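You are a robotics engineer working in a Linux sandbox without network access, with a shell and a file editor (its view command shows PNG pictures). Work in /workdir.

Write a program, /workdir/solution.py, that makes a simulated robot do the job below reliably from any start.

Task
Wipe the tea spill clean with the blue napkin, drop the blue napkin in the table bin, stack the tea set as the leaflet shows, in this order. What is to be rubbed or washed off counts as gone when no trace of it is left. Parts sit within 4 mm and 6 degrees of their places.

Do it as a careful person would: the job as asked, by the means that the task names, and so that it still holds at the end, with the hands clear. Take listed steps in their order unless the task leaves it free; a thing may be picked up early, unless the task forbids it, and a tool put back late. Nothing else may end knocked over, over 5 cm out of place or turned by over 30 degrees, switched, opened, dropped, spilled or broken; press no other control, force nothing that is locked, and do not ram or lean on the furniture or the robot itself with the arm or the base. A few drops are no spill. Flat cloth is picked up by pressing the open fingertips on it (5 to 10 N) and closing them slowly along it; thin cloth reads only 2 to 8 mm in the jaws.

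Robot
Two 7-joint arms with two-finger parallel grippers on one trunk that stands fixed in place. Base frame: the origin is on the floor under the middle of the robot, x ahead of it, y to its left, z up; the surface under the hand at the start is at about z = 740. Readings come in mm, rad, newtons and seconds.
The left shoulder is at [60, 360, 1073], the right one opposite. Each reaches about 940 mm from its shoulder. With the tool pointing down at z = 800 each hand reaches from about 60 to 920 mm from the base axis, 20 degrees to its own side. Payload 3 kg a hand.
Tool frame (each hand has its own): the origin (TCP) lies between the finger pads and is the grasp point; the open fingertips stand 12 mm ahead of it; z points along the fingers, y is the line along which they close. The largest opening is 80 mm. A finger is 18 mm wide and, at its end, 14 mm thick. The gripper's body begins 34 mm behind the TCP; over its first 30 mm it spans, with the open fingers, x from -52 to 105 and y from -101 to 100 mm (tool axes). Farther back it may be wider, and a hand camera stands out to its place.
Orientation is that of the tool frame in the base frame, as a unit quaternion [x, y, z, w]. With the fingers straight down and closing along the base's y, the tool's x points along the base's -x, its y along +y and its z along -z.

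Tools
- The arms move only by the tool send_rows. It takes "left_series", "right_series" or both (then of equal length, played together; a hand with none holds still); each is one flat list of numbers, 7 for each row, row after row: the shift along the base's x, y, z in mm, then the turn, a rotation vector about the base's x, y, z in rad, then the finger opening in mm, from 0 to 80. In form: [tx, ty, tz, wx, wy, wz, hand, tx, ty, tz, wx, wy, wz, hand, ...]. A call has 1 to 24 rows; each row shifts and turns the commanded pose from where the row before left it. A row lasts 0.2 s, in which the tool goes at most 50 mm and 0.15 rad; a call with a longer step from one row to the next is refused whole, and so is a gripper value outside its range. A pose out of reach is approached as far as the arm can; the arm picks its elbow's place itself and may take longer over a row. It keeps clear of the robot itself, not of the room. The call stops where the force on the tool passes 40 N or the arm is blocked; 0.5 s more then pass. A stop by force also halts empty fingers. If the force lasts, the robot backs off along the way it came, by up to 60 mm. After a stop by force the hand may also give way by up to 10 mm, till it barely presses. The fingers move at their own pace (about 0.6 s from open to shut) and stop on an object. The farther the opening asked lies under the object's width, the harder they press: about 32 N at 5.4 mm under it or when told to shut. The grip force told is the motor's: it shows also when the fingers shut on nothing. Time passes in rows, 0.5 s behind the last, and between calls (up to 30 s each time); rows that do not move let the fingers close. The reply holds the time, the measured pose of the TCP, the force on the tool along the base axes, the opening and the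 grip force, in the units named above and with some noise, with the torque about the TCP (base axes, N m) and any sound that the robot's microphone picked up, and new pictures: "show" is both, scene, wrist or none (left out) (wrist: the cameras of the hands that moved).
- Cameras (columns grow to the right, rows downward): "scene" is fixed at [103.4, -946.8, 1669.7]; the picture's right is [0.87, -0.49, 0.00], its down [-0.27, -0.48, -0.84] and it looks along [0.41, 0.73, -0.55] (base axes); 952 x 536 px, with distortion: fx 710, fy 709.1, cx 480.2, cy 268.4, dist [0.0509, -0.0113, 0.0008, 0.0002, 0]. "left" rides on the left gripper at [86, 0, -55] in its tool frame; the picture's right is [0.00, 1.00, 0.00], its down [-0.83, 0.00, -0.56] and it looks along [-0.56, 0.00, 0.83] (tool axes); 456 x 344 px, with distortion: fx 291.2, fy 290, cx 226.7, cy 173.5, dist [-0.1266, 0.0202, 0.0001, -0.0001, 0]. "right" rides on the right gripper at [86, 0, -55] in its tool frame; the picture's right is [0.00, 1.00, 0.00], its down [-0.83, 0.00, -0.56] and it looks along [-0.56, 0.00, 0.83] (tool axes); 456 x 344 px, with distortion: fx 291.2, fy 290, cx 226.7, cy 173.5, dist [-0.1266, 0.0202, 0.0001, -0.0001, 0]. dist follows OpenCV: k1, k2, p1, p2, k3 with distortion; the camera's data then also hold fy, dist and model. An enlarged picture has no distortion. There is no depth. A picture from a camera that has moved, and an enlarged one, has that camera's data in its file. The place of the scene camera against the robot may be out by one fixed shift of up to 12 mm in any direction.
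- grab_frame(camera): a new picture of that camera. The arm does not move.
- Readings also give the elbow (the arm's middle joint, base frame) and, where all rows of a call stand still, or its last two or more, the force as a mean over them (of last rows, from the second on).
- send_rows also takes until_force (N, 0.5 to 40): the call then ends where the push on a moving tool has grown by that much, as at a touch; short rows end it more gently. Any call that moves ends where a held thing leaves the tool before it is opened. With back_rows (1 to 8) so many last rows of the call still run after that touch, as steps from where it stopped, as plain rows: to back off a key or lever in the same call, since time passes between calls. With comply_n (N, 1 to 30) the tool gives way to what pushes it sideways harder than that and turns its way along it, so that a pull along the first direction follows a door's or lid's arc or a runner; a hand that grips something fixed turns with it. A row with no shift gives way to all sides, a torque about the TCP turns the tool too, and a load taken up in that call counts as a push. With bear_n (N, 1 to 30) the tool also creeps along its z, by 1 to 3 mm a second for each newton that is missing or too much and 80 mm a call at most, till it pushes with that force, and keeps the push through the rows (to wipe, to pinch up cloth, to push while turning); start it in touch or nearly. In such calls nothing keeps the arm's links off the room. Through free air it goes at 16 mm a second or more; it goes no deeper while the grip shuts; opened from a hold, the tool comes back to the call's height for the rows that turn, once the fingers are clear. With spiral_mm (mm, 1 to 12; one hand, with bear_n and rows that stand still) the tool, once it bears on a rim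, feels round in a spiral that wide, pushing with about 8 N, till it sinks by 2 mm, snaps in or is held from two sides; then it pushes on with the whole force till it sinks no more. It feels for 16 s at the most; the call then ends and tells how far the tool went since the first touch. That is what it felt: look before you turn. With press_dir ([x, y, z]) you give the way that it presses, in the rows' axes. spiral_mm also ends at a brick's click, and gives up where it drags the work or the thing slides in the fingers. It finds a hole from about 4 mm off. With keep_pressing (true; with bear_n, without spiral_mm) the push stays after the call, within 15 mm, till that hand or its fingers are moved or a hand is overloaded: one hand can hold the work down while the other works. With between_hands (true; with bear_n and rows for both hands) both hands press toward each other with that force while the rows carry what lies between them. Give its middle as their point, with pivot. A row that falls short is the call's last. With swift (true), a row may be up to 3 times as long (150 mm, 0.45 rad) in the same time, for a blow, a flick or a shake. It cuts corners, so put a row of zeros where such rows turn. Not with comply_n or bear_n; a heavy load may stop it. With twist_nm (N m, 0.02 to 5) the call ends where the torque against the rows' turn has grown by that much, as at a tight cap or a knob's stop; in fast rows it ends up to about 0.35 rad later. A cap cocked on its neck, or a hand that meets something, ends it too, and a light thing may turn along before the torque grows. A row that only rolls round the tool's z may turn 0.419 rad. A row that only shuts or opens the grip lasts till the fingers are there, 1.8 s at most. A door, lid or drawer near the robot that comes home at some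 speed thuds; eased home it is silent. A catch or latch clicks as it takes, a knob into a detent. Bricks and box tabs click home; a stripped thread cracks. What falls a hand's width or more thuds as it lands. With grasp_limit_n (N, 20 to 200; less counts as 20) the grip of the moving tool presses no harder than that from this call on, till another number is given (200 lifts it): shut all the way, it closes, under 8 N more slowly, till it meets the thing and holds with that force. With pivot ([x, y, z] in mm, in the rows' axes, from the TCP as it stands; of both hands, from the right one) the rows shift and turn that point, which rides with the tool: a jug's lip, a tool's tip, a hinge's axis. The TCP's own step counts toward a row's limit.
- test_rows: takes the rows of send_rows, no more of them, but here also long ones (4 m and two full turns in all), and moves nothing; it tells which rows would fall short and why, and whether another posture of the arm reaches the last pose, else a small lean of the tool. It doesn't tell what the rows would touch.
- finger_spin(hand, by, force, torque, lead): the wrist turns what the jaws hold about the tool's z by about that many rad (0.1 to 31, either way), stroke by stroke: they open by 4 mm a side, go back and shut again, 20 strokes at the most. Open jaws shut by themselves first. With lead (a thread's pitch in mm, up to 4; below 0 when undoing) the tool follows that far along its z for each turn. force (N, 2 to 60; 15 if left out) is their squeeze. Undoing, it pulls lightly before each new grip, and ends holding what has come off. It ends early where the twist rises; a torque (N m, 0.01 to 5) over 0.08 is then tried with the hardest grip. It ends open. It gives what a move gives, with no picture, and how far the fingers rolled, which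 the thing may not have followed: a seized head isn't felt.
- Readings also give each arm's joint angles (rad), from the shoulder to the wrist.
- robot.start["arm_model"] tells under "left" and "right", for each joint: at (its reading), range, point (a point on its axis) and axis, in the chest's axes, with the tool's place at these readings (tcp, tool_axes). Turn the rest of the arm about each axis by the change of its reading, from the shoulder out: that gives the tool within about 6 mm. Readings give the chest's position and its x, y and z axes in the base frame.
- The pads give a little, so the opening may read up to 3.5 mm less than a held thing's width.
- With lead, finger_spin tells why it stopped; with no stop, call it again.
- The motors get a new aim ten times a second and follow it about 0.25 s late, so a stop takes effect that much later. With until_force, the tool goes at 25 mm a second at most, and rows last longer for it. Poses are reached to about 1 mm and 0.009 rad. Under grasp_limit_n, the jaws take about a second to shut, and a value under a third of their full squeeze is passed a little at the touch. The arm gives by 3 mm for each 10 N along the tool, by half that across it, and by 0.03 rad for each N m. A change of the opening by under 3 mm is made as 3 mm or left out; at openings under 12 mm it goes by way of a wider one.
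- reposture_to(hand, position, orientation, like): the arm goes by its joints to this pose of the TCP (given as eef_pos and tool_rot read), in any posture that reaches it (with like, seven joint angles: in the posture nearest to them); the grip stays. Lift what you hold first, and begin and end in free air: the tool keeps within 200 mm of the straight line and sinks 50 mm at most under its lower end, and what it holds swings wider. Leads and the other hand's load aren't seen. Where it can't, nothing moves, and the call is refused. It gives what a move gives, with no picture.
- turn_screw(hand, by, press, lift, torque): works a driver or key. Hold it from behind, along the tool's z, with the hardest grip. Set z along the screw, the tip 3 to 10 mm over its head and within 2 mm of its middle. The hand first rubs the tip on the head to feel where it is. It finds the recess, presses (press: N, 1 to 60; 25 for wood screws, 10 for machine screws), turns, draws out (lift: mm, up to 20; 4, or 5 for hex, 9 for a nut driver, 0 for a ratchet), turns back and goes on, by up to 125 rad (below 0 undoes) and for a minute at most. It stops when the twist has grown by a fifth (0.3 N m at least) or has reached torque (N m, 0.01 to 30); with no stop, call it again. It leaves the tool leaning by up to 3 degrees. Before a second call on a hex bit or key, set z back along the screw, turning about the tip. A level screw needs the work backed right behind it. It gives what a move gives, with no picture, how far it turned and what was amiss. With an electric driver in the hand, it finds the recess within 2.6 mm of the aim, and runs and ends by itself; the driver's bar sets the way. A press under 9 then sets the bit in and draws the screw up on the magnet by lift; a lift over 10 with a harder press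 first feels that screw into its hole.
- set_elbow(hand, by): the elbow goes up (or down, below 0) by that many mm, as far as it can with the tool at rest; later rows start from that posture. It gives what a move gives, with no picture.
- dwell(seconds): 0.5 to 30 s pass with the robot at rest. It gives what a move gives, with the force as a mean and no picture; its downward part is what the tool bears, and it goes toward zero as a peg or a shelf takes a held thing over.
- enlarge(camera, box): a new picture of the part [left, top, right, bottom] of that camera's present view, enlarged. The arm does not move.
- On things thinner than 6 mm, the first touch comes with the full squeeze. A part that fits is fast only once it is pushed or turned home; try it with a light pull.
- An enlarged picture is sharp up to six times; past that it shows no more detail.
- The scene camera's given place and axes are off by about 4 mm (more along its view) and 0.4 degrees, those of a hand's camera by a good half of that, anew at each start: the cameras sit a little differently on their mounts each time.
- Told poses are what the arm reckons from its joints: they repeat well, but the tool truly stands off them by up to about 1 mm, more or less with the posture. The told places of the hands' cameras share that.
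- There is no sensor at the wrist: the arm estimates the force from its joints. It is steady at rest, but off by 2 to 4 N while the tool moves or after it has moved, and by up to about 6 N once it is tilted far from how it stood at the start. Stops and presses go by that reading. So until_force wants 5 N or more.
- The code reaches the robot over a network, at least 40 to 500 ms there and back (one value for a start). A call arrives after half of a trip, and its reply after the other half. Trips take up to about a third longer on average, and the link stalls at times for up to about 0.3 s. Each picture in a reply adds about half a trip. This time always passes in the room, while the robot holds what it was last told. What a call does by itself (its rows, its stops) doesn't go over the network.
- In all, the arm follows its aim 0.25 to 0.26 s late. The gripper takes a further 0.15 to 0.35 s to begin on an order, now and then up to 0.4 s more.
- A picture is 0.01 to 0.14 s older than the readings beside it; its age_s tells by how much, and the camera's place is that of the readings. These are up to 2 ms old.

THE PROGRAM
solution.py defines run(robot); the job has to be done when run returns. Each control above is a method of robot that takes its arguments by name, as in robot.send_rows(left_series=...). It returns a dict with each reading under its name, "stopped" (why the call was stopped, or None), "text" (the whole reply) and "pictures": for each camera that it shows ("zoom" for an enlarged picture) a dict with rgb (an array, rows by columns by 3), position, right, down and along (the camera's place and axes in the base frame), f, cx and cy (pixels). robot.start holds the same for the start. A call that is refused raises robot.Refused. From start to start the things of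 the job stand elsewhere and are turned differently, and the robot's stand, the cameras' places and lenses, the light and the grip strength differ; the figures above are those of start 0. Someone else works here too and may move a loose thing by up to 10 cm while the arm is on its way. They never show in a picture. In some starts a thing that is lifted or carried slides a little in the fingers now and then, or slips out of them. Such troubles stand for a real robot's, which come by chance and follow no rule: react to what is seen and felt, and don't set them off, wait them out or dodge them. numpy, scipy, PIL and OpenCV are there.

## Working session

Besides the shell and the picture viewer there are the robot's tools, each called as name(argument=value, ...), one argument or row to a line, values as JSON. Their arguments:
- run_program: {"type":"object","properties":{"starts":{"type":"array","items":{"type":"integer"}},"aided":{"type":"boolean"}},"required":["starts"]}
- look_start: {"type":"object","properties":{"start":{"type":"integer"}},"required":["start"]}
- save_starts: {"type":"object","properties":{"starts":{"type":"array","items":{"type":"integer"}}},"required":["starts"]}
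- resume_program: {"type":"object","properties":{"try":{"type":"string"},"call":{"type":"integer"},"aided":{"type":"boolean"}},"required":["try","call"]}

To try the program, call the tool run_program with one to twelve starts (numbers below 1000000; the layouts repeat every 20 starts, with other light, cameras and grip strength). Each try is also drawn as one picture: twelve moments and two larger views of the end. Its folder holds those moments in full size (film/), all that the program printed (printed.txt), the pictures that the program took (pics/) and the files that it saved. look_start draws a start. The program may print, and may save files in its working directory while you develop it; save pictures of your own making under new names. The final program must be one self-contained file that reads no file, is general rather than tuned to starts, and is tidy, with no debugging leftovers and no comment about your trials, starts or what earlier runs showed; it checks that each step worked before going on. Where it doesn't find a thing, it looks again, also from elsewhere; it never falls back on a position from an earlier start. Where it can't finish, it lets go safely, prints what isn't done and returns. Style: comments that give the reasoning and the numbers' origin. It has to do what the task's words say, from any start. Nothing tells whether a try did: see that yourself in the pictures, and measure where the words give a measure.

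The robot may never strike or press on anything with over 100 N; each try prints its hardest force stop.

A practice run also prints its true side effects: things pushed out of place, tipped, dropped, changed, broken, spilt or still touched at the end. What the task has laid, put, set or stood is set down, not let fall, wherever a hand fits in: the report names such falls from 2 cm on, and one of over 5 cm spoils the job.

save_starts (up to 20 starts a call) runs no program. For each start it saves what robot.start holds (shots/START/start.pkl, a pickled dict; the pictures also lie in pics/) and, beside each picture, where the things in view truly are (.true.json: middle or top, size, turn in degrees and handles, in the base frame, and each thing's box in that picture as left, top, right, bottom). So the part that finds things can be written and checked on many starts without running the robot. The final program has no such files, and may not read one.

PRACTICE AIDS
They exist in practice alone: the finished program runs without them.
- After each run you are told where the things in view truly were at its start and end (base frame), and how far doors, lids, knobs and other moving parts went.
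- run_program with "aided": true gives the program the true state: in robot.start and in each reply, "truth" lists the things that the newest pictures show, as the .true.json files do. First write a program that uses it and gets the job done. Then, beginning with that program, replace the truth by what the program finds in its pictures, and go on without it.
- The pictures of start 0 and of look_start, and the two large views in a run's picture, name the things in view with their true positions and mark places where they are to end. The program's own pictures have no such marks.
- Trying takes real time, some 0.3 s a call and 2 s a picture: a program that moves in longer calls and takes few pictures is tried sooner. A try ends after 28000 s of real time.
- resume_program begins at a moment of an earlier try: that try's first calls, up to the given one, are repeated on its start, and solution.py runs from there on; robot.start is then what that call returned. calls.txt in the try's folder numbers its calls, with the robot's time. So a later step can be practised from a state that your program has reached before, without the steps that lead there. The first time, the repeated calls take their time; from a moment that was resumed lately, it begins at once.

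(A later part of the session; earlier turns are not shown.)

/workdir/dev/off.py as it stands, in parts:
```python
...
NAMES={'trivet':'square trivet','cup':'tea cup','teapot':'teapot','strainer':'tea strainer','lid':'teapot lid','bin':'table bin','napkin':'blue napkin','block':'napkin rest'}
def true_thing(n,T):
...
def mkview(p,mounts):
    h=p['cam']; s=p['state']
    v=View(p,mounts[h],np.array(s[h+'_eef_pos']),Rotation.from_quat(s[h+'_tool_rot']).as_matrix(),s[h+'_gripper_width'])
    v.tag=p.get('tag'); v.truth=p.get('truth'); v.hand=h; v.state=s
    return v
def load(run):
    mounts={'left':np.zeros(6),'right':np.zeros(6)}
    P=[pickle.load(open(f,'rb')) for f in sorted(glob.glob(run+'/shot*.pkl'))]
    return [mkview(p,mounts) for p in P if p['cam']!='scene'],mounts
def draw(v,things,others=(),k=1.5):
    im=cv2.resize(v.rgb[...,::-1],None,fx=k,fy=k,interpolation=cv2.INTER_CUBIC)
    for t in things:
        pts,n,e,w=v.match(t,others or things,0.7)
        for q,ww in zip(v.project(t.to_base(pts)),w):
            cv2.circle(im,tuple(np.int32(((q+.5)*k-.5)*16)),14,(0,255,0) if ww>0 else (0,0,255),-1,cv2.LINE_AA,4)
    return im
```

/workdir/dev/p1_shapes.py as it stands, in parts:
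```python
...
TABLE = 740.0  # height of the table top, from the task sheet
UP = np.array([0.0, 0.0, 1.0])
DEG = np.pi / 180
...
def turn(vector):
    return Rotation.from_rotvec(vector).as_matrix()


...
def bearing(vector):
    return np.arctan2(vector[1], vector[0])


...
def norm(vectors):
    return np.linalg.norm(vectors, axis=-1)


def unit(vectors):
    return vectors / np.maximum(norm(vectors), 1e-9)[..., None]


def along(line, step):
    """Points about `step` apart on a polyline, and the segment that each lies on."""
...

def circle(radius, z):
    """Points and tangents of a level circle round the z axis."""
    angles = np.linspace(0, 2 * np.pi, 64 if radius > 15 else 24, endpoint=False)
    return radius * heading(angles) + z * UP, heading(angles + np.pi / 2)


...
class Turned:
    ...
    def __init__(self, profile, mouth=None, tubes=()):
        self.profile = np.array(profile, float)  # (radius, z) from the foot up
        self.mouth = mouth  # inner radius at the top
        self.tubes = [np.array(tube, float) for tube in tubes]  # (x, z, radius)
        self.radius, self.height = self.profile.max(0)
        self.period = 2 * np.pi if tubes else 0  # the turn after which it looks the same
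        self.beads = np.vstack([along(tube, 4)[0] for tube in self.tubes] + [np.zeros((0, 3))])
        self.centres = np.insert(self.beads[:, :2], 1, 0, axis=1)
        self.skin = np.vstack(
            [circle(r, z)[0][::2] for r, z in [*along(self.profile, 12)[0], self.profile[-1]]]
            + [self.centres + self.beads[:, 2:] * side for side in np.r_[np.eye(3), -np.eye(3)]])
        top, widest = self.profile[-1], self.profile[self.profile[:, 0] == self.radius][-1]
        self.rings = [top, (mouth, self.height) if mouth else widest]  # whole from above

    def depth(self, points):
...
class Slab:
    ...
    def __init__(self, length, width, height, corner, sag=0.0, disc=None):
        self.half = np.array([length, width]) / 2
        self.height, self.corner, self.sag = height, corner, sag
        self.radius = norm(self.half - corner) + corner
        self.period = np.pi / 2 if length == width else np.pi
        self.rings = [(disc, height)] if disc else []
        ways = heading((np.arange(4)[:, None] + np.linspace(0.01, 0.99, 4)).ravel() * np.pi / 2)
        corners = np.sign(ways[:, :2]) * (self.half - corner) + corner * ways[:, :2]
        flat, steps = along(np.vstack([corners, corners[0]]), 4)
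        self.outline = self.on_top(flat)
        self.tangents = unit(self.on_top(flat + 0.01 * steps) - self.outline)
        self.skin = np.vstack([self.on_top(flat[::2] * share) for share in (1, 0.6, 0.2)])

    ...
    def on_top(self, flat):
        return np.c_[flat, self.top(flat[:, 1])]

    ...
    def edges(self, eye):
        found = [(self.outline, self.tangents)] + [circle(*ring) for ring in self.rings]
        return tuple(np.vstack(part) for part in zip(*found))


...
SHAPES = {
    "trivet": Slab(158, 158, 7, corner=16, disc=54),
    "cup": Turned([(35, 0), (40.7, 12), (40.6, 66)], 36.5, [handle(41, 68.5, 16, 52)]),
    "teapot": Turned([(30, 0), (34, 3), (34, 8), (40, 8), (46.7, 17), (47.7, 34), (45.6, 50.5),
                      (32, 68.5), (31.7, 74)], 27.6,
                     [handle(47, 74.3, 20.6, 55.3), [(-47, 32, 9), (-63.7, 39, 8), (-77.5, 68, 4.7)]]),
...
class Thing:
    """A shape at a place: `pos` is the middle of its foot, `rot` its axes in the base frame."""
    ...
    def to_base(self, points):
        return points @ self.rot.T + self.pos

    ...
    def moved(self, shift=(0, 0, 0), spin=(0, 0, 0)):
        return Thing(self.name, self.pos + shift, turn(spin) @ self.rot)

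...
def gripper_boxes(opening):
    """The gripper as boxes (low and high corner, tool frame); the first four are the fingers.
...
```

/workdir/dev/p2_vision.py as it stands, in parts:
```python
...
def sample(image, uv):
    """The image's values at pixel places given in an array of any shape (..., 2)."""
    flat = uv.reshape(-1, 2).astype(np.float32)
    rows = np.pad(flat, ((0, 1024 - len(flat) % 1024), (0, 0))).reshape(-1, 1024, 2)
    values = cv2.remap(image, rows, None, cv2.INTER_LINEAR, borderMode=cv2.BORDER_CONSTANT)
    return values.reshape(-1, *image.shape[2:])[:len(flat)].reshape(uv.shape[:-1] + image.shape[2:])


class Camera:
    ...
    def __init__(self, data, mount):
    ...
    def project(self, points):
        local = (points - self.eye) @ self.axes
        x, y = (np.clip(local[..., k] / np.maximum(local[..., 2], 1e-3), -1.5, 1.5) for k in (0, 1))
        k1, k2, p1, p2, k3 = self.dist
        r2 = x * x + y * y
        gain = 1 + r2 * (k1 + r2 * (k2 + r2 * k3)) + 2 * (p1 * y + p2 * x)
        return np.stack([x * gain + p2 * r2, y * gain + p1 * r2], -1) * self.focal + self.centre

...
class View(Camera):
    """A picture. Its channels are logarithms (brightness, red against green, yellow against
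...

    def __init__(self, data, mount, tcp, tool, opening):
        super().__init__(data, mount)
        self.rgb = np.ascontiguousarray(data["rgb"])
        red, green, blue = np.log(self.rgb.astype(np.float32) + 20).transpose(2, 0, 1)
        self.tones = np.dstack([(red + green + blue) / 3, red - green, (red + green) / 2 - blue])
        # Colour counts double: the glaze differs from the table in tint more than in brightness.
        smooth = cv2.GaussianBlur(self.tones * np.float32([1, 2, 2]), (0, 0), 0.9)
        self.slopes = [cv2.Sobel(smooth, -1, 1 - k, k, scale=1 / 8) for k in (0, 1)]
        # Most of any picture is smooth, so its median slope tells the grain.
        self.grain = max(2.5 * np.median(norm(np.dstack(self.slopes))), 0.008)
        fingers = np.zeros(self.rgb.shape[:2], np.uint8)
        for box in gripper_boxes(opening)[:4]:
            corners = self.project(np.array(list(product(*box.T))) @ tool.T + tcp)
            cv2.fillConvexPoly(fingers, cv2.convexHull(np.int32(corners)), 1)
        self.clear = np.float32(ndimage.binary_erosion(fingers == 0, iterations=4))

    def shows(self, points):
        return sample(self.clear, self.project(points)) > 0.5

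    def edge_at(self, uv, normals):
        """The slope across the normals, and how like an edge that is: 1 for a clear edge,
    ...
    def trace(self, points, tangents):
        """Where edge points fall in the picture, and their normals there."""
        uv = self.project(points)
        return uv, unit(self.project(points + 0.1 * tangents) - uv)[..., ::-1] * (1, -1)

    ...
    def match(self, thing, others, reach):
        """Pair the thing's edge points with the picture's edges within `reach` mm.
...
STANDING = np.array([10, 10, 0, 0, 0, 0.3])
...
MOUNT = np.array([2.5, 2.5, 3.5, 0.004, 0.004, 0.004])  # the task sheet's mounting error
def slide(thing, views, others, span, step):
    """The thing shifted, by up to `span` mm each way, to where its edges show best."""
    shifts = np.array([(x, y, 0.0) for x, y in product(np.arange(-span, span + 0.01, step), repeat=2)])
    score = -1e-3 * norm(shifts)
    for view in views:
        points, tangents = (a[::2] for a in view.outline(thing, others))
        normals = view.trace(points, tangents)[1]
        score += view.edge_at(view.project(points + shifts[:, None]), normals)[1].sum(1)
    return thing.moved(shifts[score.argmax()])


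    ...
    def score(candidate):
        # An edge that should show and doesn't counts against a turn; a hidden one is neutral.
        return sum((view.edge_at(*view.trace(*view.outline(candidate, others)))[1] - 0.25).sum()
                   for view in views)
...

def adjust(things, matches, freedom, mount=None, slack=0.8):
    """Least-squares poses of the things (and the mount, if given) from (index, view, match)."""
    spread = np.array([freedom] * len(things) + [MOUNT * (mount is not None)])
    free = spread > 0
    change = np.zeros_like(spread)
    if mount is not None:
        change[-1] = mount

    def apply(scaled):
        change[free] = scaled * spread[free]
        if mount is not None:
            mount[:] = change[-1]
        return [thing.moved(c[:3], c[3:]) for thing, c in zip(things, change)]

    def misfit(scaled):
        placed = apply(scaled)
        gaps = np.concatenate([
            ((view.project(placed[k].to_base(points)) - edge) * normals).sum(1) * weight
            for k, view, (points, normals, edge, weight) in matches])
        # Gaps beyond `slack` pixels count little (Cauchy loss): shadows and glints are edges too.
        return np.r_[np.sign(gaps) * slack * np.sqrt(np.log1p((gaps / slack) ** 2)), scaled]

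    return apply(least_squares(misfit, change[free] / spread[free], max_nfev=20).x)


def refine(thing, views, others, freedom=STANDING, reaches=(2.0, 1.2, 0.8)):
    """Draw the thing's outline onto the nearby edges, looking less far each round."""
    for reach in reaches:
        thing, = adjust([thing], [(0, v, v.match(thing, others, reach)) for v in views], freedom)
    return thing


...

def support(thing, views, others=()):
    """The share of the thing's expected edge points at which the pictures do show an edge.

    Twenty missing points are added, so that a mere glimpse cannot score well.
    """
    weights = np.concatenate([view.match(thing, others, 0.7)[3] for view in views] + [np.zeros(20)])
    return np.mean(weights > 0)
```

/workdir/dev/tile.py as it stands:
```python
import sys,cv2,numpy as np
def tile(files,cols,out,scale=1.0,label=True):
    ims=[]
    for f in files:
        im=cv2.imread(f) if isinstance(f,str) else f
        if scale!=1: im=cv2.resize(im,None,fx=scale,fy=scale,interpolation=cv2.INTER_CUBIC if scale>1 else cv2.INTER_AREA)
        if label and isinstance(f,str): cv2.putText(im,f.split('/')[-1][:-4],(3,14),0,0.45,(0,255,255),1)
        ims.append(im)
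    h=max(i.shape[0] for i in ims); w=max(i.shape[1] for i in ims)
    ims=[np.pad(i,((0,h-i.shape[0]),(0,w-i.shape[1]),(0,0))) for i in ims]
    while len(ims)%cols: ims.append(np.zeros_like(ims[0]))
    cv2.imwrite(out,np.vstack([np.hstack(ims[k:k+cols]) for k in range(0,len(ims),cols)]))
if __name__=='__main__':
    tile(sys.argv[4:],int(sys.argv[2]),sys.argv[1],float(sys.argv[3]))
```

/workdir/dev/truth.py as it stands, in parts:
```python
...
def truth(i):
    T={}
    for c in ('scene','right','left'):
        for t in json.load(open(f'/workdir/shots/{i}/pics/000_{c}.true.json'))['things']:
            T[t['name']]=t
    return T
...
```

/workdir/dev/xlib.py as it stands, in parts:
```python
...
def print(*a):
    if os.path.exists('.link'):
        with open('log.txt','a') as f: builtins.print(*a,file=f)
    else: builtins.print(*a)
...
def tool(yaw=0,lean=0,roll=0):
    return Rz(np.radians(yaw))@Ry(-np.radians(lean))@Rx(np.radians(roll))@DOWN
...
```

View /workdir/tmp/a.png

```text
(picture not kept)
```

```bash
cd /workdir && cp dev/p2_vision.py tmp/p2_old.py && cat > tmp/t6.py <<'E'
import sys; sys.path.insert(0,'/workdir/dev')
from off import *
# mean picture of the pads, back-projected on the planes x=+9 and z=-9 with multi-view calibrated mounts
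ims=[]
R={}
for run in sorted(glob.glob('runs/009_start*')):
    V,M=load(run); T={}
    for v in V[::-1]:
        for k,t in v.truth.items(): T.setdefault(k,t)
    for h in M:
        n='cup' if h=='left' else 'strainer'
        t=true_thing(n,T)
        C=[v for v in V if v.hand==h and v.tag==NAMES[n]]
        ms=[]
        for v in C:
            ray=unit(t.pos+40*UP-v.eye)
            c=[refine(slide(t.moved(ray*d),[v],[],7,.7),[v],[],np.array([10,10,3,0,0,.3]),(1.2,.8)) for d in (-4,0,4)]
            a=max(c,key=lambda q:support(q,[v]))
            ms.append((0,v,v.match(a,[],1)))
        f=[t]
        for s in (10,2,.8): f=adjust(f,ms,STANDING,M[h],s)
        print(run[-2:],h,M[h][:3].round(1),(M[h][3:]/DEG).round(2),(f[0].pos-t.pos).round(1),[int(100*support(f[0],[v])) for v in C])
        R[run,h]=M[h].copy()
pickle.dump(R,open('tmp/mounts.pkl','wb'))
E
time python3 tmp/t6.py
```

```text
t1 left [-0.9  0.7  3.3] [-0.05  0.    0.  ] [-0.9  0.1  0. ] [83, 83, 86]
t1 right [-0.  -2.1  0.3] [ 0.05  0.   -0.1 ] [-0.4  0.8  0. ] [86, 87, 87]
10 left [ 2.   1.3 -1.4] [-0.19  0.09  0.04] [0.6 1.5 0. ] [86, 85, 85]
10 right [-1.7 -1.4 -0.9] [0.08 0.17 0.  ] [-0.3 -1.4  0. ] [87, 87, 88]
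12 left [-0.7 -1.8  0.9] [ 0.1  -0.21 -0.13] [ 1.6 -1.5  0. ] [82, 87, 86]
12 right [-0.3  0.8  2.4] [ 0.09 -0.07 -0.07] [-0.7 -1.   0. ] [84, 86, 87]
14 left [-0.9 -0.2 -3.4] [-0.08  0.3   0.19] [-0.2  1.8  0. ] [81, 85, 85]
14 right [-1.5 -0.9  1. ] [ 0.11 -0.1  -0.03] [ 1.1 -0.6  0. ] [86, 85, 86]
18 left [-2.  -1.   3.3] [-0.02  0.06  0.08] [-1.5  0.3  0. ] [74, 83, 81]
18 right [-0.4 -0.   5.2] [ 0.22 -0.05 -0.06] [-0.2  0.7  0. ] [86, 88, 90]
t4 left [-1.9 -1.  -1.6] [ 0.08 -0.08 -0.06] [ 1.5 -2.   0. ] [77, 84, 88]
t4 right [-0.6 -1.   2.2] [0.04 0.07 0.29] [-0.3 -1.6  0. ] [84, 82, 87]
t5 left [ 1.9 -0.4  3.2] [ 0.06 -0.04 -0.05] [ 0.7 -0.8  0. ] [87, 86, 86]
t5 right [0.3 1.3 3.2] [ 0.13 -0.03 -0.04] [-1.1  0.7  0. ] [82, 84, 86]
t6 left [-2.2  0.5 -1. ] [0.04 0.01 0.05] [ 0.3 -1.   0. ] [84, 85, 85]
t6 right [ 2.5  1.2 -0.9] [0.12 0.1  0.01] [-1.2 -1.2  0. ] [86, 87, 87]
t7 left [2.4 1.5 4.7] [0.14 0.15 0.05] [-0.9  1.3  0. ] [84, 88, 83]
t7 right [-0.9  1.3  1.5] [ 0.05 -0.02 -0.09] [0.  0.6 0. ] [83, 84, 85]
t9 left [-1.1  0.2  4.4] [ 0.18 -0.12 -0.06] [ 0.2 -0.5  0. ] [83, 87, 84]
t9 right [-2.4 -0.9  2. ] [ 0.15 -0.33 -0.09] [ 1.1 -0.3  0. ] [84, 88, 89]
real	0m10.736s
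user	0m9.286s
sys	0m0.394s
```

```bash
cd /workdir && cat > tmp/t7.py <<'E'
import sys; sys.path.insert(0,'/workdir/dev')
from off import *
R=pickle.load(open('tmp/mounts.pkl','rb'))
A={}
k=20
for run in sorted(glob.glob('runs/009_start*')):
    V,M=load(run)
    for h in M:
        M[h][:]=R[run,h]
        F=[v for v in V if v.hand==h and v.tag=='finger']
        for v,s,key in ((F[0],-1,'a'),(F[1],1,'b'),(F[2],-1,'c'),(F[2],1,'d')):
            st=v.state; tcp=np.array(st[h+'_eef_pos']); Rt=Rotation.from_quat(st[h+'_tool_rot']).as_matrix(); w=st[h+'_gripper_width']/2
            a,b=np.meshgrid(np.arange(-4,18,1/k),np.arange(15,-15,-1/k))
            for pl,P in (('x',np.dstack([a*0+9,s*(a+w),b])),('z',np.dstack([b,s*(a+w),a*0-9]))):
                A.setdefault((pl,key),[]).append(sample(v.rgb,v.project(P@Rt.T+tcp)))
ims=[]
for key in sorted(A):
    im=np.uint8(np.clip(np.median(A[key],0)*1.7,0,255))[...,::-1].copy()
    for y in range(0,18,5): cv2.line(im,((y+4)*k,0),((y+4)*k,600),(0,255,0),1)
    for z in range(-10,15,5): cv2.line(im,(0,(15-z)*k),(440,(15-z)*k),(0,255,0),1)
    ims.append(im)
tile(ims,4,'tmp/a.png',.8)
E
time python3 tmp/t7.py
```

```text
real	0m5.320s
user	0m5.133s
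sys	0m0.461s
```

View /workdir/tmp/a.png

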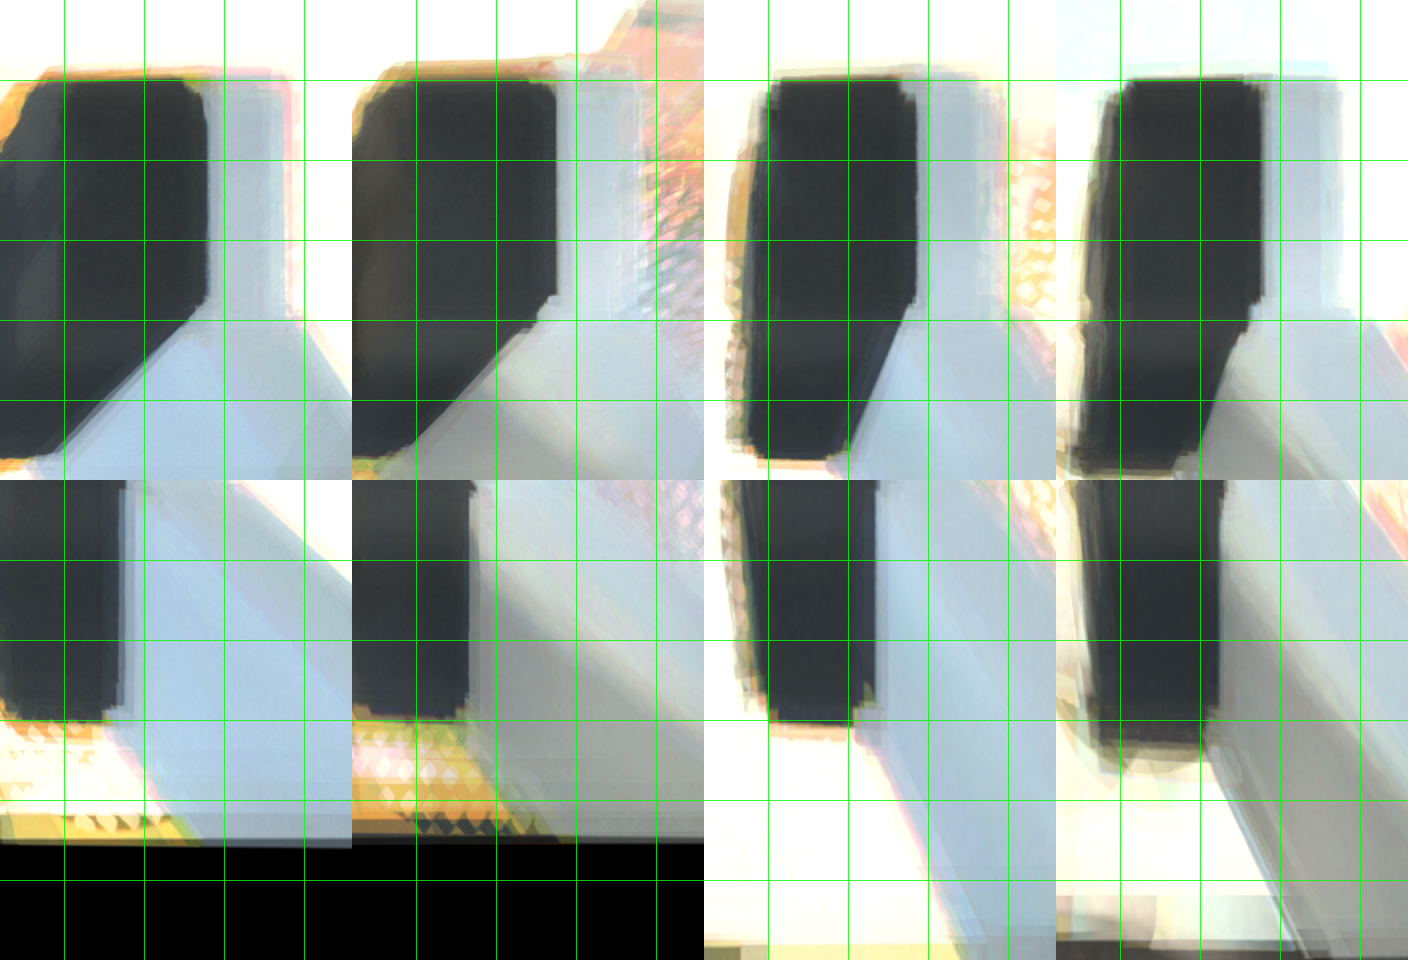

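```bash
cd /workdir && python3 - <<'E'
import re
s=open('dev/p2_vision.py').read()
a=s.index('def adjust('); b=s.index('def support(')
s=s[:a]+'''def refine(thing, views, others, freedom=STANDING, reaches=(1.5, 1.0, 0.7)):
    """Draw the thing's outline onto the nearby edges, looking less far each round."""
    def placed(scaled):
        change = np.zeros(6)
        change[freedom > 0] = scaled * freedom[freedom > 0]
        return thing.moved(change[:3], change[3:])

    def misfit(scaled):
        body = placed(scaled)
        gaps = np.concatenate([((view.project(body.to_base(points)) - edge) * normals).sum(1) * weight
                               for view, (points, normals, edge, weight) in zip(views, matches)])
        # Gaps beyond a pixel count little (Cauchy loss): shadows and glints are edges too.
        return np.r_[np.sign(gaps) * np.sqrt(np.log1p(gaps ** 2)), scaled]

    best = np.zeros(np.count_nonzero(freedom))
    for reach in reaches:
        matches = [view.match(placed(best), others, reach) for view in views]
        best = least_squares(misfit, best, method="lm", max_nfev=60).x
    return placed(best)


def calibrate(views, pads):
    """Set a camera's mount by its own finger pads, one in each view. Tells whether they showed.

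    Two spots in the picture fix the camera's shift and roll. Pitch and yaw stay open, but
    their 0.2 degrees come to under 0.5 mm within a hand's breadth of the fingers.
    """
    def misfit(scaled):
        views[0].mount[:] = scaled * MOUNT
        told = [view.project(points).mean(0) for view, (points, _) in zip(views, pads)]
        return np.r_[10 * np.ravel(np.subtract(told, seen)), scaled]

    for span, step in ((60, 1.5), (10, 0.5), (2, 0.1)):  # pixels; the mount is up to 8 mm out
        seen, shares = [], []
        for view, pad in zip(views, pads):
            uv, normals = view.trace(*pad)
            shifts = grid(span, step)[:, :2]
            slope, likeness = view.edge_at(uv + shifts[:, None], normals)
            best = (np.sqrt(slope) * likeness).sum(1).argmax()
            seen.append(uv.mean(0) + shifts[best])
            shares.append(likeness[best].mean())
        misfit(least_squares(misfit, np.zeros(6)).x)
    return min(shares)


'''+s[b:]
s=s.replace("np.array([(x, y, 0.0) for x, y in product(np.arange(-span, span + 0.01, step), repeat=2)])","grid(span, step)")
s=s.replace("def __init__(self, data, mount, tcp, tool, opening):","def __init__(self, data, mount, screens=()):")
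s=s.replace('''        for box in gripper_boxes(opening)[:4]:
            corners = self.project(np.array(list(product(*box.T))) @ tool.T + tcp)
            cv2.fillConvexPoly(fingers, cv2.convexHull(np.int32(corners)), 1)
''','''        for corners in screens:
            cv2.fillConvexPoly(fingers, cv2.convexHull(np.int32(self.project(corners))), 1)
''')
open('dev/p2_vision.py','w').write(s)
s=open('dev/p1_shapes.py').read()
s=s.replace('''def circle(radius''','''def grid(span, step):
    """Level shifts of up to `span` each way."""
    return np.array([(x, y, 0.0) for x, y in product(np.arange(-span, span + 0.01, step), repeat=2)])


def circle(radius''')
s+='''

def pad_edges(side):
    """Points and tangents of the straight edges of one black pad, wide open, in the tool frame."""
    lines = np.array([[(9, 0.5, 10.3), (9, 7, 10.3)], [(9, 8.9, 8), (9, 8.9, -3)],
                      [(7, 8.3, -3.8), (-9, 8.3, -3.8)], [(-9.9, 7.5, -3.8), (-9.9, 2, -3.8)]])
    parts = [along((line + (0, 40, 0)) * (1, side, 1), 0.5) for line in lines]
    return [np.vstack(part) for part in zip(*parts)]


'''
open('dev/p1_shapes.py','w').write(s)
s=open('dev/off.py').read()
s=s.replace("""    v=View(p,mounts[h],np.array(s[h+'_eef_pos']),Rotation.from_quat(s[h+'_tool_rot']).as_matrix(),s[h+'_gripper_width'])
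""","""    tcp,tool=np.array(s[h+'_eef_pos']),Rotation.from_quat(s[h+'_tool_rot']).as_matrix()
    v=View(p,mounts[h],[] if p.get('tag')=='finger' else [np.array(list(product(*box.T))) @ tool.T + tcp for box in gripper_boxes(s[h+'_gripper_width'])[:4]])
    v.tcp,v.tool=tcp,tool
""")
s+='''def padcal(V,h):
    F=[v for v in V if v.hand==h and v.tag=='finger'][:2]
    return calibrate(F,[(pad_edges(s)[0]@v.tool.T+v.tcp,pad_edges(s)[1]@v.tool.T) for v,s in zip(F,(-1,1))])
def truths(V):
    T={}
    for v in V:
        for k,t in v.truth.items(): T.setdefault(k,t)
    return T
'''
open('dev/off.py','w').write(s)
E
cat > tmp/t8.py <<'E'
import sys; sys.path.insert(0,'/workdir/dev')
from off import *
R=pickle.load(open('tmp/mounts.pkl','rb'))
D=[];E=[]
for run in sorted(glob.glob('runs/009_start*')):
    V,M=load(run); T=truths(V)
    for h in M:
        sh=padcal(V,h)
        n='cup' if h=='left' else 'strainer'
        t=true_thing(n,T)
        C=[v for v in V if v.hand==h and v.tag==NAMES[n]]
        f=[refine(slide(t,[v],[],4,.7),[v],[],np.array([10,10,3,0,0,.3])) for v in C]
        m=np.mean([a.pos for a in f],0); m[2]=740
        D.append(M[h]-R[run,h]); E+=[(a.pos-m)@v.tool for a,v in zip(f,C)]
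        print(run[-2:],h[0],round(sh,2),(M[h]-R[run,h])[:3].round(1),((M[h]-R[run,h])[3:]/DEG).round(2),*[(a.pos-t.pos).round(1) for a in f],[int(100*support(a,[v])) for a,v in zip(f,C)])
print(np.mean(D,0)*[1,1,1,57,57,57],np.std(D,0)*[1,1,1,57,57,57]); print(np.mean(E,0),np.std(E,0))
E
time python3 tmp/t8.py
```

```text
t1 l 0.9 [-1.   1.1  0.9] [0.04 0.05 0.21] [-1.8 -0.9  0. ] [-0.  -1.  -0.3] [ 0.5  0.6 -0.5] [83, 84, 88]
t1 r 0.96 [-1.1 -0.2  0.3] [-0.01 -0.06  0.01] [ 0.7  1.2 -0.7] [-0.4 -0.7  0.7] [-1.6  0.2  0.3] [86, 86, 88]
10 l 0.87 [ 0.8 -1.3  0.8] [ 0.19 -0.09 -0.17] [ 1.4  2.7 -1.5] [-0.3  2.4 -1.6] [-0.5  1.1 -1.9] [86, 85, 84]
10 r 0.99 [ 1.5 -0.3 -0.8] [-0.06 -0.09  0.2 ] [-1.6 -2.   0.4] [-1.2 -0.6  1. ] [ 0.4 -0.2  0.3] [85, 88, 87]
12 l 0.77 [ 0.7 -1.  -0.3] [-0.06  0.08 -0.15] [ 2.7 -0.8  0. ] [ 1.2 -0.3 -0.2] [ 0.5 -1.5 -0.5] [82, 87, 87]
12 r 0.97 [ 0.7  0.1 -0.3] [-0.09  0.06  0.03] [-1.7 -0.5 -0.7] [-1.1 -0.1  0.7] [ 0.5 -1.1 -0.9] [86, 86, 87]
14 l 0.92 [-0.2 -0.2 -0.2] [ 0.07 -0.3  -0.14] [-1.2  2.5  0.1] [-1.2  0.8 -0. ] [ 0.6  0.8 -0.2] [81, 84, 84]
14 r 0.96 [ 0.  -1.6  0.3] [-0.07  0.07  0.04] [ 0.9 -1.2 -1.7] [-0.1 -0.8 -0.7] [ 0.8  0.1 -1.5] [85, 84, 86]
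18 l 0.92 [0.2 1.1 0.5] [ 0.03 -0.13 -0.17] [-2.  -0.7  0.3] [-0.8 -0.3  0.3] [-0.5  1.1 -0.3] [74, 83, 83]
18 r 0.98 [-0.9 -0.6  0.1] [-0.2   0.06  0.14] [ 0.4  1.5 -0.9] [ 0.5  0.2 -1. ] [-0.3 -0.2 -1. ] [85, 87, 89]
t4 l 0.83 [ 0.7 -1.4 -0.1] [-0.05  0.1   0.16] [ 2.7 -1.1 -0.4] [ 1.  -0.4 -0.6] [ 0.1 -2.1 -1.1] [76, 84, 87]
t4 r 0.91 [ 1.2 -0.1  0.8] [-0.02 -0.02 -0.21] [-1.2 -2.2  0.7] [-0.4 -0.2 -0.8] [ 0.8 -1.2 -0.6] [84, 82, 87]
t5 l 0.96 [0.6 1.1 0.4] [-0.06  0.12  0.1 ] [ 1.5 -2.1  0.5] [ 2.2 -0.5  0.4] [ 0.9  0.9 -0. ] [87, 87, 87]
t5 r 0.95 [-0.8  0.6 -1. ] [-0.15 -0.03 -0.08] [-0.4  0.4  2.6] [ 0.4  0.3 -0.2] [-0.9 -0.9 -0.4] [78, 86, 86]
t6 l 0.92 [ 0.8 -0.7  0.5] [-0.04  0.05  0.17] [ 1.4 -0.8 -0.5] [ 0.6  0.  -0.7] [-0.5 -0.5 -1.1] [85, 86, 87]
t6 r 0.99 [0.6 0.6 0.9] [-0.14 -0.01  0.05] [-1.9  0.2 -0.4] [-0.1 -0.  -0.5] [ 0.2 -2.1 -0.3] [86, 87, 87]
t7 l 0.81 [-0.   0.3  0.2] [-0.14 -0.03  0.12] [-1.2  0.6  0.5] [-0.1  1.   0.4] [-0.3  1.8 -0.3] [83, 88, 86]
t7 r 0.86 [-0.3 -0.8 -0.3] [-0.05 -0.03  0.05] [ 0.6  0.  -0.3] [-0.6  0.   0. ] [-0.4  0.5 -1.1] [84, 84, 86]
t9 l 0.78 [-1.  -1.3 -0.4] [-0.16  0.01 -0.1 ] [-0.7  0.6  0. ] [-1. -1. -0.] [ 0.4 -1.8 -0.4] [84, 87, 86]
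t9 r 0.98 [-0.2 -1.1  0.5] [-0.12  0.15 -0.2 ] [ 0.9 -0.6 -0.9] [ 0.8 -0.2 -1.1] [ 1.   0.1 -0.8] [85, 87, 88]
[ 0.12 -0.29  0.15 -0.05 -0.    0.  ] [0.76 0.85 0.54 0.09 0.1  0.14]
[-0.04  0.09  0.32] [0.73 0.73 0.74]
real	0m7.319s
user	0m7.324s
sys	0m0.483s
```

```bash
cd /workdir
python3 - <<'E'
s=open('dev/p1_shapes.py').read()
s=s.replace('''        top, widest = self.profile[-1], self.profile[self.profile[:, 0] == self.radius][-1]
        self.rings = [top, (mouth, self.height) if mouth else widest]  # whole from above
''','''        widest = self.profile[self.profile[:, 0] == self.radius][-1]
        self.marks = [circle(*self.profile[-1]), circle(*((mouth, self.height) if mouth else widest))]
''')
s=s.replace('''        self.rings = [(disc, height)] if disc else []
''','')
s=s.replace('''        self.outline = self.on_top(flat)
        self.tangents = unit(self.on_top(flat + 0.01 * steps) - self.outline)
''','''        outline = self.on_top(flat), unit(self.on_top(flat + 0.01 * steps) - self.on_top(flat))
        self.marks = [outline, circle(disc, height)] if disc else [outline]
''')
s=s.replace('''        found = [(self.outline, self.tangents)] + [circle(*ring) for ring in self.rings]
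        return tuple(np.vstack(part) for part in zip(*found))
''','''        return tuple(np.vstack(part) for part in zip(*self.marks))
''')
open('dev/p1_shapes.py','w').write(s)
E
cat > dev/p3_find.py <<'E'
# ----------------------------------------------------------- finding things

CELL = 2.0  # mm
# A chart of the table top, wider than the arms reach.
CHART = np.stack(np.meshgrid(np.arange(400, 1100, CELL), np.arange(-700, 700, CELL), TABLE,
                             indexing="ij"), -1)[:, :, 0]


def cells(points):
    """The chart indices of the cells under the points."""
    index = np.int32(np.round((points - CHART[0, 0])[..., :2] / CELL))
    return tuple(np.moveaxis(np.clip(index, 0, np.subtract(CHART.shape[:2], 1)), -1, 0))


def edge_chart(views, height):
    """The pictures' edges cast onto a level plane: only those at that height coincide.

    An edge is a complex number at twice its normal's angle, so that its sign does not matter.
    """
    total, count = 0, 0.5
    for view in views:
        uv = view.project(CHART + height * UP)
        flat, seen = sample(view.smooth, uv), sample(view.clear, uv)
        slope = np.gradient(flat, axis=0) + 1j * np.gradient(flat, axis=1)
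        total += seen * (slope ** 2).sum(2) / ((abs(slope) ** 2).sum(2) + (1.5 * view.grain) ** 2)
        count += seen
    return total / count


def guesses(name, views, count=5):
    """The places on the table where the shape's level outlines match the pictures best."""
    shape = SHAPES[name]
    spectra = {z: np.fft.fft2(edge_chart(views, z)) for z in {p[0, 2] for p, _ in shape.marks}}
    rots = [turn(a * UP) for a in np.arange(0, shape.period if isinstance(shape, Slab) else DEG, 3 * DEG)]
    scores = []
    for rot in rots:
        spectrum = 0
        for points, tangents in shape.marks:
            stamp = np.zeros(CHART.shape[:2], complex)
            np.add.at(stamp, tuple(np.int32(np.round(-(rot @ points.T)[:2] / CELL))),
                      -np.exp(-2j * bearing(rot @ tangents.T)))
            spectrum += np.fft.fft2(stamp) * spectra[points[0, 2]]
        scores.append(np.float32(np.fft.ifft2(spectrum).real))
    best = np.max(scores, 0)
    peaks = np.argwhere(best == ndimage.maximum_filter(best, 15))
    return [Thing(name, CHART[i, j], rots[np.argmax([score[i, j] for score in scores])])
            for i, j in peaks[np.argsort(-best[tuple(peaks.T)])[:count]]]


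E
python3 - <<'E'
s=open('/workdir/dev/p2_vision.py').read()
s=s.replace("        smooth = cv2.G","        self.smooth = cv2.G").replace("cv2.Sobel(smooth","cv2.Sobel(self.smooth")
open('/workdir/dev/p2_vision.py','w').write(s)
E
cat > tmp/t9.py <<'E'
import sys; sys.path.insert(0,'/workdir/dev')
from off import *
for run in sorted(glob.glob('runs/009_start*')):
    V,M=load(run); T=truths(V)
    for h in M: padcal(V,h)
    S=[v for v in V if v.tag=='survey']
    t0=time.time()
    print(run)
    for n in ('trivet','bin','cup','teapot','strainer','lid'):
        t=true_thing(n,T)
        G=guesses(n,S)
        out=[]
        for g in G:
            W=[v for v in S if v.shows(g.skin).mean()>.6]
            sc=[support(refine(slide(g,[v],[],3,1),[v],[],reaches=(1.5,)),[v]) for v in W]
            out.append(f"{norm(g.pos-t.pos):.0f}:"+','.join(str(int(100*s)) for s in sc))
        print('  ',n,' | '.join(out))
    print(time.time()-t0)
E
export OMP_NUM_THREADS=1; time python3 tmp/t9.py
```

```text
runs/009_start1
   trivet 2:89,91,90,91 | 308:46,37 | 184:18,25,30 | 224:25,26,26 | 625:
   bin 0:88,79 | 482:37,23 | 506:15,30 | 450:29,21 | 534:21,21
   cup 1:46,62,61 | 440:46,36 | 407:39,38 | 307:24,35,35 | 321:20,26,26
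   teapot 1:45,49,50 | 164:31,28 | 195:40,39 | 386:19 | 395:
   strainer 0:81,75 | 165:29,41,41 | 428:19 | 366:26 | 459:29
   lid 1:87,87,88 | 489:34 | 110:55,20 | 136:18,57 | 519:30
1.8050258159637451
runs/009_start10
   trivet 4:90,91,89 | 22:40,41,52 | 230:25,24 | 269:25,27 | 236:16,19,22
   bin 3:78,73 | 463:12,17,25 | 420:12,21 | 495:16,24,21 | 538:12,20
   cup 2:45,54,56 | 333:34 | 213:24,36,31 | 291:22,23,29 | 596:28
   teapot 3:49,52,53 | 158:31 | 191:34 | 152:17,30,26 | 301:27,25
   strainer 1:77,87,79 | 153:41,43,41 | 478:20 | 309:42 | 565:43
   lid 1:83,87,87 | 372:30,39 | 375:29 | 421:32,40 | 439:35
1.8962247371673584
runs/009_start12
   trivet 1:90,91,90 | 25:42,47,45,50 | 208:30,27,17 | 231:23,29 | 664:
   bin 3:88,84 | 432:3,19,19 | 391:11,24 | 463:10,16,14 | 485:17,21
   cup 2:49,50,54 | 423:42,31 | 343:30,34,31 | 317:25,24 | 384:12,21
   teapot 1:54,50,54 | 178:28,14 | 431:15 | 192:48,35 | 155:33
   strainer 0:77,78 | 180:44,38,40 | 426:24 | 342:39 | 367:18
   lid 1:82,88,81,88 | 546:39,31 | 661:28 | 216:47,55,26 | 585:31
1.9211676120758057
runs/009_start14
   trivet 3:90,89,85 | 331:29,16 | 133:30,22,31 | 184:13,15 | 109:23,29,33
   bin 2:86,77 | 503:16,36,20 | 477:14,20,21 | 531:10,31 | 553:11,22
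   cup 2:53,67,61 | 377:43,36 | 182:34,36,27 | 282:26,25 | 346:22,33,33
   teapot 2:37,54,48 | 165:14,29,33 | 234:46,36 | 188:19,25,22 | 399:26,28
   strainer 2:66,86,80 | 173:36,44,45 | 229:34,35 | 115:46,42 | 276:15,9
   lid 2:87,81,87 | 550:27,41 | 525:37 | 589:45,35 | 648:48
2.099306583404541
runs/009_start18
   trivet 1:89,91,90,91 | 161:31,41,32 | 298:47,42 | 216:23,23,26 | 176:26,36,27
   bin 2:85 | 466:35,27 | 433:27,21 | 487:12,24 | 348:20,20,35
   cup 1:52,53,62 | 393:36,39 | 362:35,37 | 245:22,13 | 225:13,20
   teapot 0:51,45 | 165:29,19 | 376:20 | 242:40,39 | 394:
   strainer 1:83,80 | 171:40,39 | 467:23 | 505:30 | 409:21
   lid 1:87,84,88 | 121:53,21 | 147:24,55 | 511:30 | 542:29
1.7626187801361084
runs/009_start4
   trivet 1:89,91,87,90 | 25:46,53,52,53 | 29:40,38,32,40 | 340:47,35 | 221:25,23,26
   bin 2:87,82 | 481:30,17 | 455:31,21 | 439:20,16 | 649:37
   cup 1:44,57,61 | 441:40,36 | 319:24,20,28 | 269:38,37,32 | 322:17,24
   teapot 2:53,54,59 | 234:30,30 | 446:22 | 172:36,41 | 460:30
   strainer 0:85,81 | 236:42,44,44 | 391:24 | 429:31 | 335:22
   lid 1:87,87,88 | 499:36 | 529:44 | 169:60,36 | 383:57,31
1.8919806480407715
runs/009_start5
   trivet 2:89,91,83,90 | 25:46,51,53,55 | 30:44,41,39,38 | 304:47,43 | 211:21,22,23
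   bin 2:85 | 470:36,27 | 441:7,25,21 | 418:12,29,21 | 494:12,25
   cup 3:66,68,66 | 443:34,37 | 455:40,39 | 293:28,37,32 | 348:26,28
   teapot 1:56,53,55 | 191:29,21 | 214:43,35 | 450:16 | 297:29,37,24
   strainer 1:82,75 | 190:46,42,44 | 409:26 | 349:16 | 537:34
   lid 1:87,82,87 | 554:28,31 | 654:36 | 201:56,25 | 580:31
2.02947735786438
runs/009_start6
   trivet 2:89,91,88,91 | 26:41,50,52,47 | 328:47,33 | 187:26,22,27 | 200:18,24,36
   bin 1:87,83 | 481:36,26 | 507:14,24 | 437:22,15 | 525:13,19
   cup 1:52,67,53 | 473:39,34 | 440:38,38 | 300:34,29,32 | 338:24,25,24
   teapot 1:52,49,47 | 159:23,28 | 440:19 | 200:39,38 | 459:28
   strainer 1:82,77 | 158:46,39,38 | 435:22 | 375:18 | 471:32
   lid 1:87,84,86 | 521:27 | 554:22 | 138:52,22 | 367:47,56
1.951841115951538
runs/009_start7
   trivet 2:87,90,89,90 | 28:50,57,54,55 | 28:49,47,38,38 | 271:47,30 | 40:38,39,27,30
   bin 3:88,85 | 218:25,19 | 488:9,25 | 466:37,10 | 435:28,18
   cup 1:50,62,61 | 388:41,33 | 358:26,30 | 338:16,17 | 358:19,19
   teapot 2:44,51 | 334:21 | 157:30,24 | 205:41,37 | 347:
   strainer 1:80,70 | 159:41,40 | 389:22 | 329:29 | 425:40
   lid 1:87,82,85 | 480:31 | 513:48 | 165:56,29 | 327:24,53
1.9445252418518066
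runs/009_start9
   trivet 3:86,88,88,90 | 338:45,39 | 175:28,27,29 | 364:23,22 | 159:22,24,24
   bin 1:87,83 | 465:40,27 | 436:40,21 | 421:21,16 | 489:13,33
   cup 2:48,64,56 | 433:42,39 | 394:45,38 | 310:26,25 | 304:19,16
   teapot 0:58,62 | 184:21,28 | 191:38,40 | 298:18 | 370:26
   strainer 2:80,85 | 184:41,33 | 369:23 | 462:22 | 429:21
   lid 1:84,87,87 | 499:27 | 104:58,29 | 342:56,23 | 343:34,56
1.9408252239227295
real	0m24.698s
user	0m25.003s
sys	0m0.605s
```

```bash
cd /workdir && cat > tmp/t10.py <<'E'
import sys; sys.path.insert(0,'/workdir/dev')
from off import *
ims=[]
for run in sorted(glob.glob('runs/009_start*'))[:3]:
    V,M=load(run); T=truths(V)
    for h in M: padcal(V,h)
    t=true_thing('trivet',T); print(T['square trivet'])
    for v in V:
        if v.tag=='square trivet':
            a=refine(slide(t,[v],[],4,.7),[v],[]); print((a.pos-t.pos).round(1),support(a,[v]))
            ims.append(draw(v,[a],k=1.4)[:480,:638])
tile([cv2.copyMakeBorder(i,0,480-i.shape[0],0,638-i.shape[1],0) for i in ims],3,'tmp/a.png')
E
export OMP_NUM_THREADS=1; time python3 tmp/t10.py
```

```text
{'name': 'square trivet', 'centre': [780.0, 3.0, 743.0], 'size': [158.0, 158.0, 7.0], 'yaw': -86.0, 'tilt': 0, 'foot_top_z': [740.0, 747.0]}
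[-0.3 -0.7  0. ] 0.5282051282051282
[-0.7 -1.4  0. ] 0.625
{'name': 'square trivet', 'centre': [796.0, 151.0, 743.0], 'size': [158.0, 158.0, 7.0], 'yaw': -94.0, 'tilt': 0, 'foot_top_z': [740.0, 747.0]}
[-1.9  1.   0. ] 0.43478260869565216
[-2.1 -0.2  0. ] 0.71875
{'name': 'square trivet', 'centre': [785.0, 93.0, 743.0], 'size': [158.0, 158.0, 7.0], 'yaw': -105.0, 'tilt': 0, 'foot_top_z': [740.0, 747.0]}
[0.8 0.4 0. ] 0.5421052631578948
[-1.2 -0.4  0. ] 0.723404255319149
real	0m2.546s
user	0m2.181s
sys	0m0.429s
```

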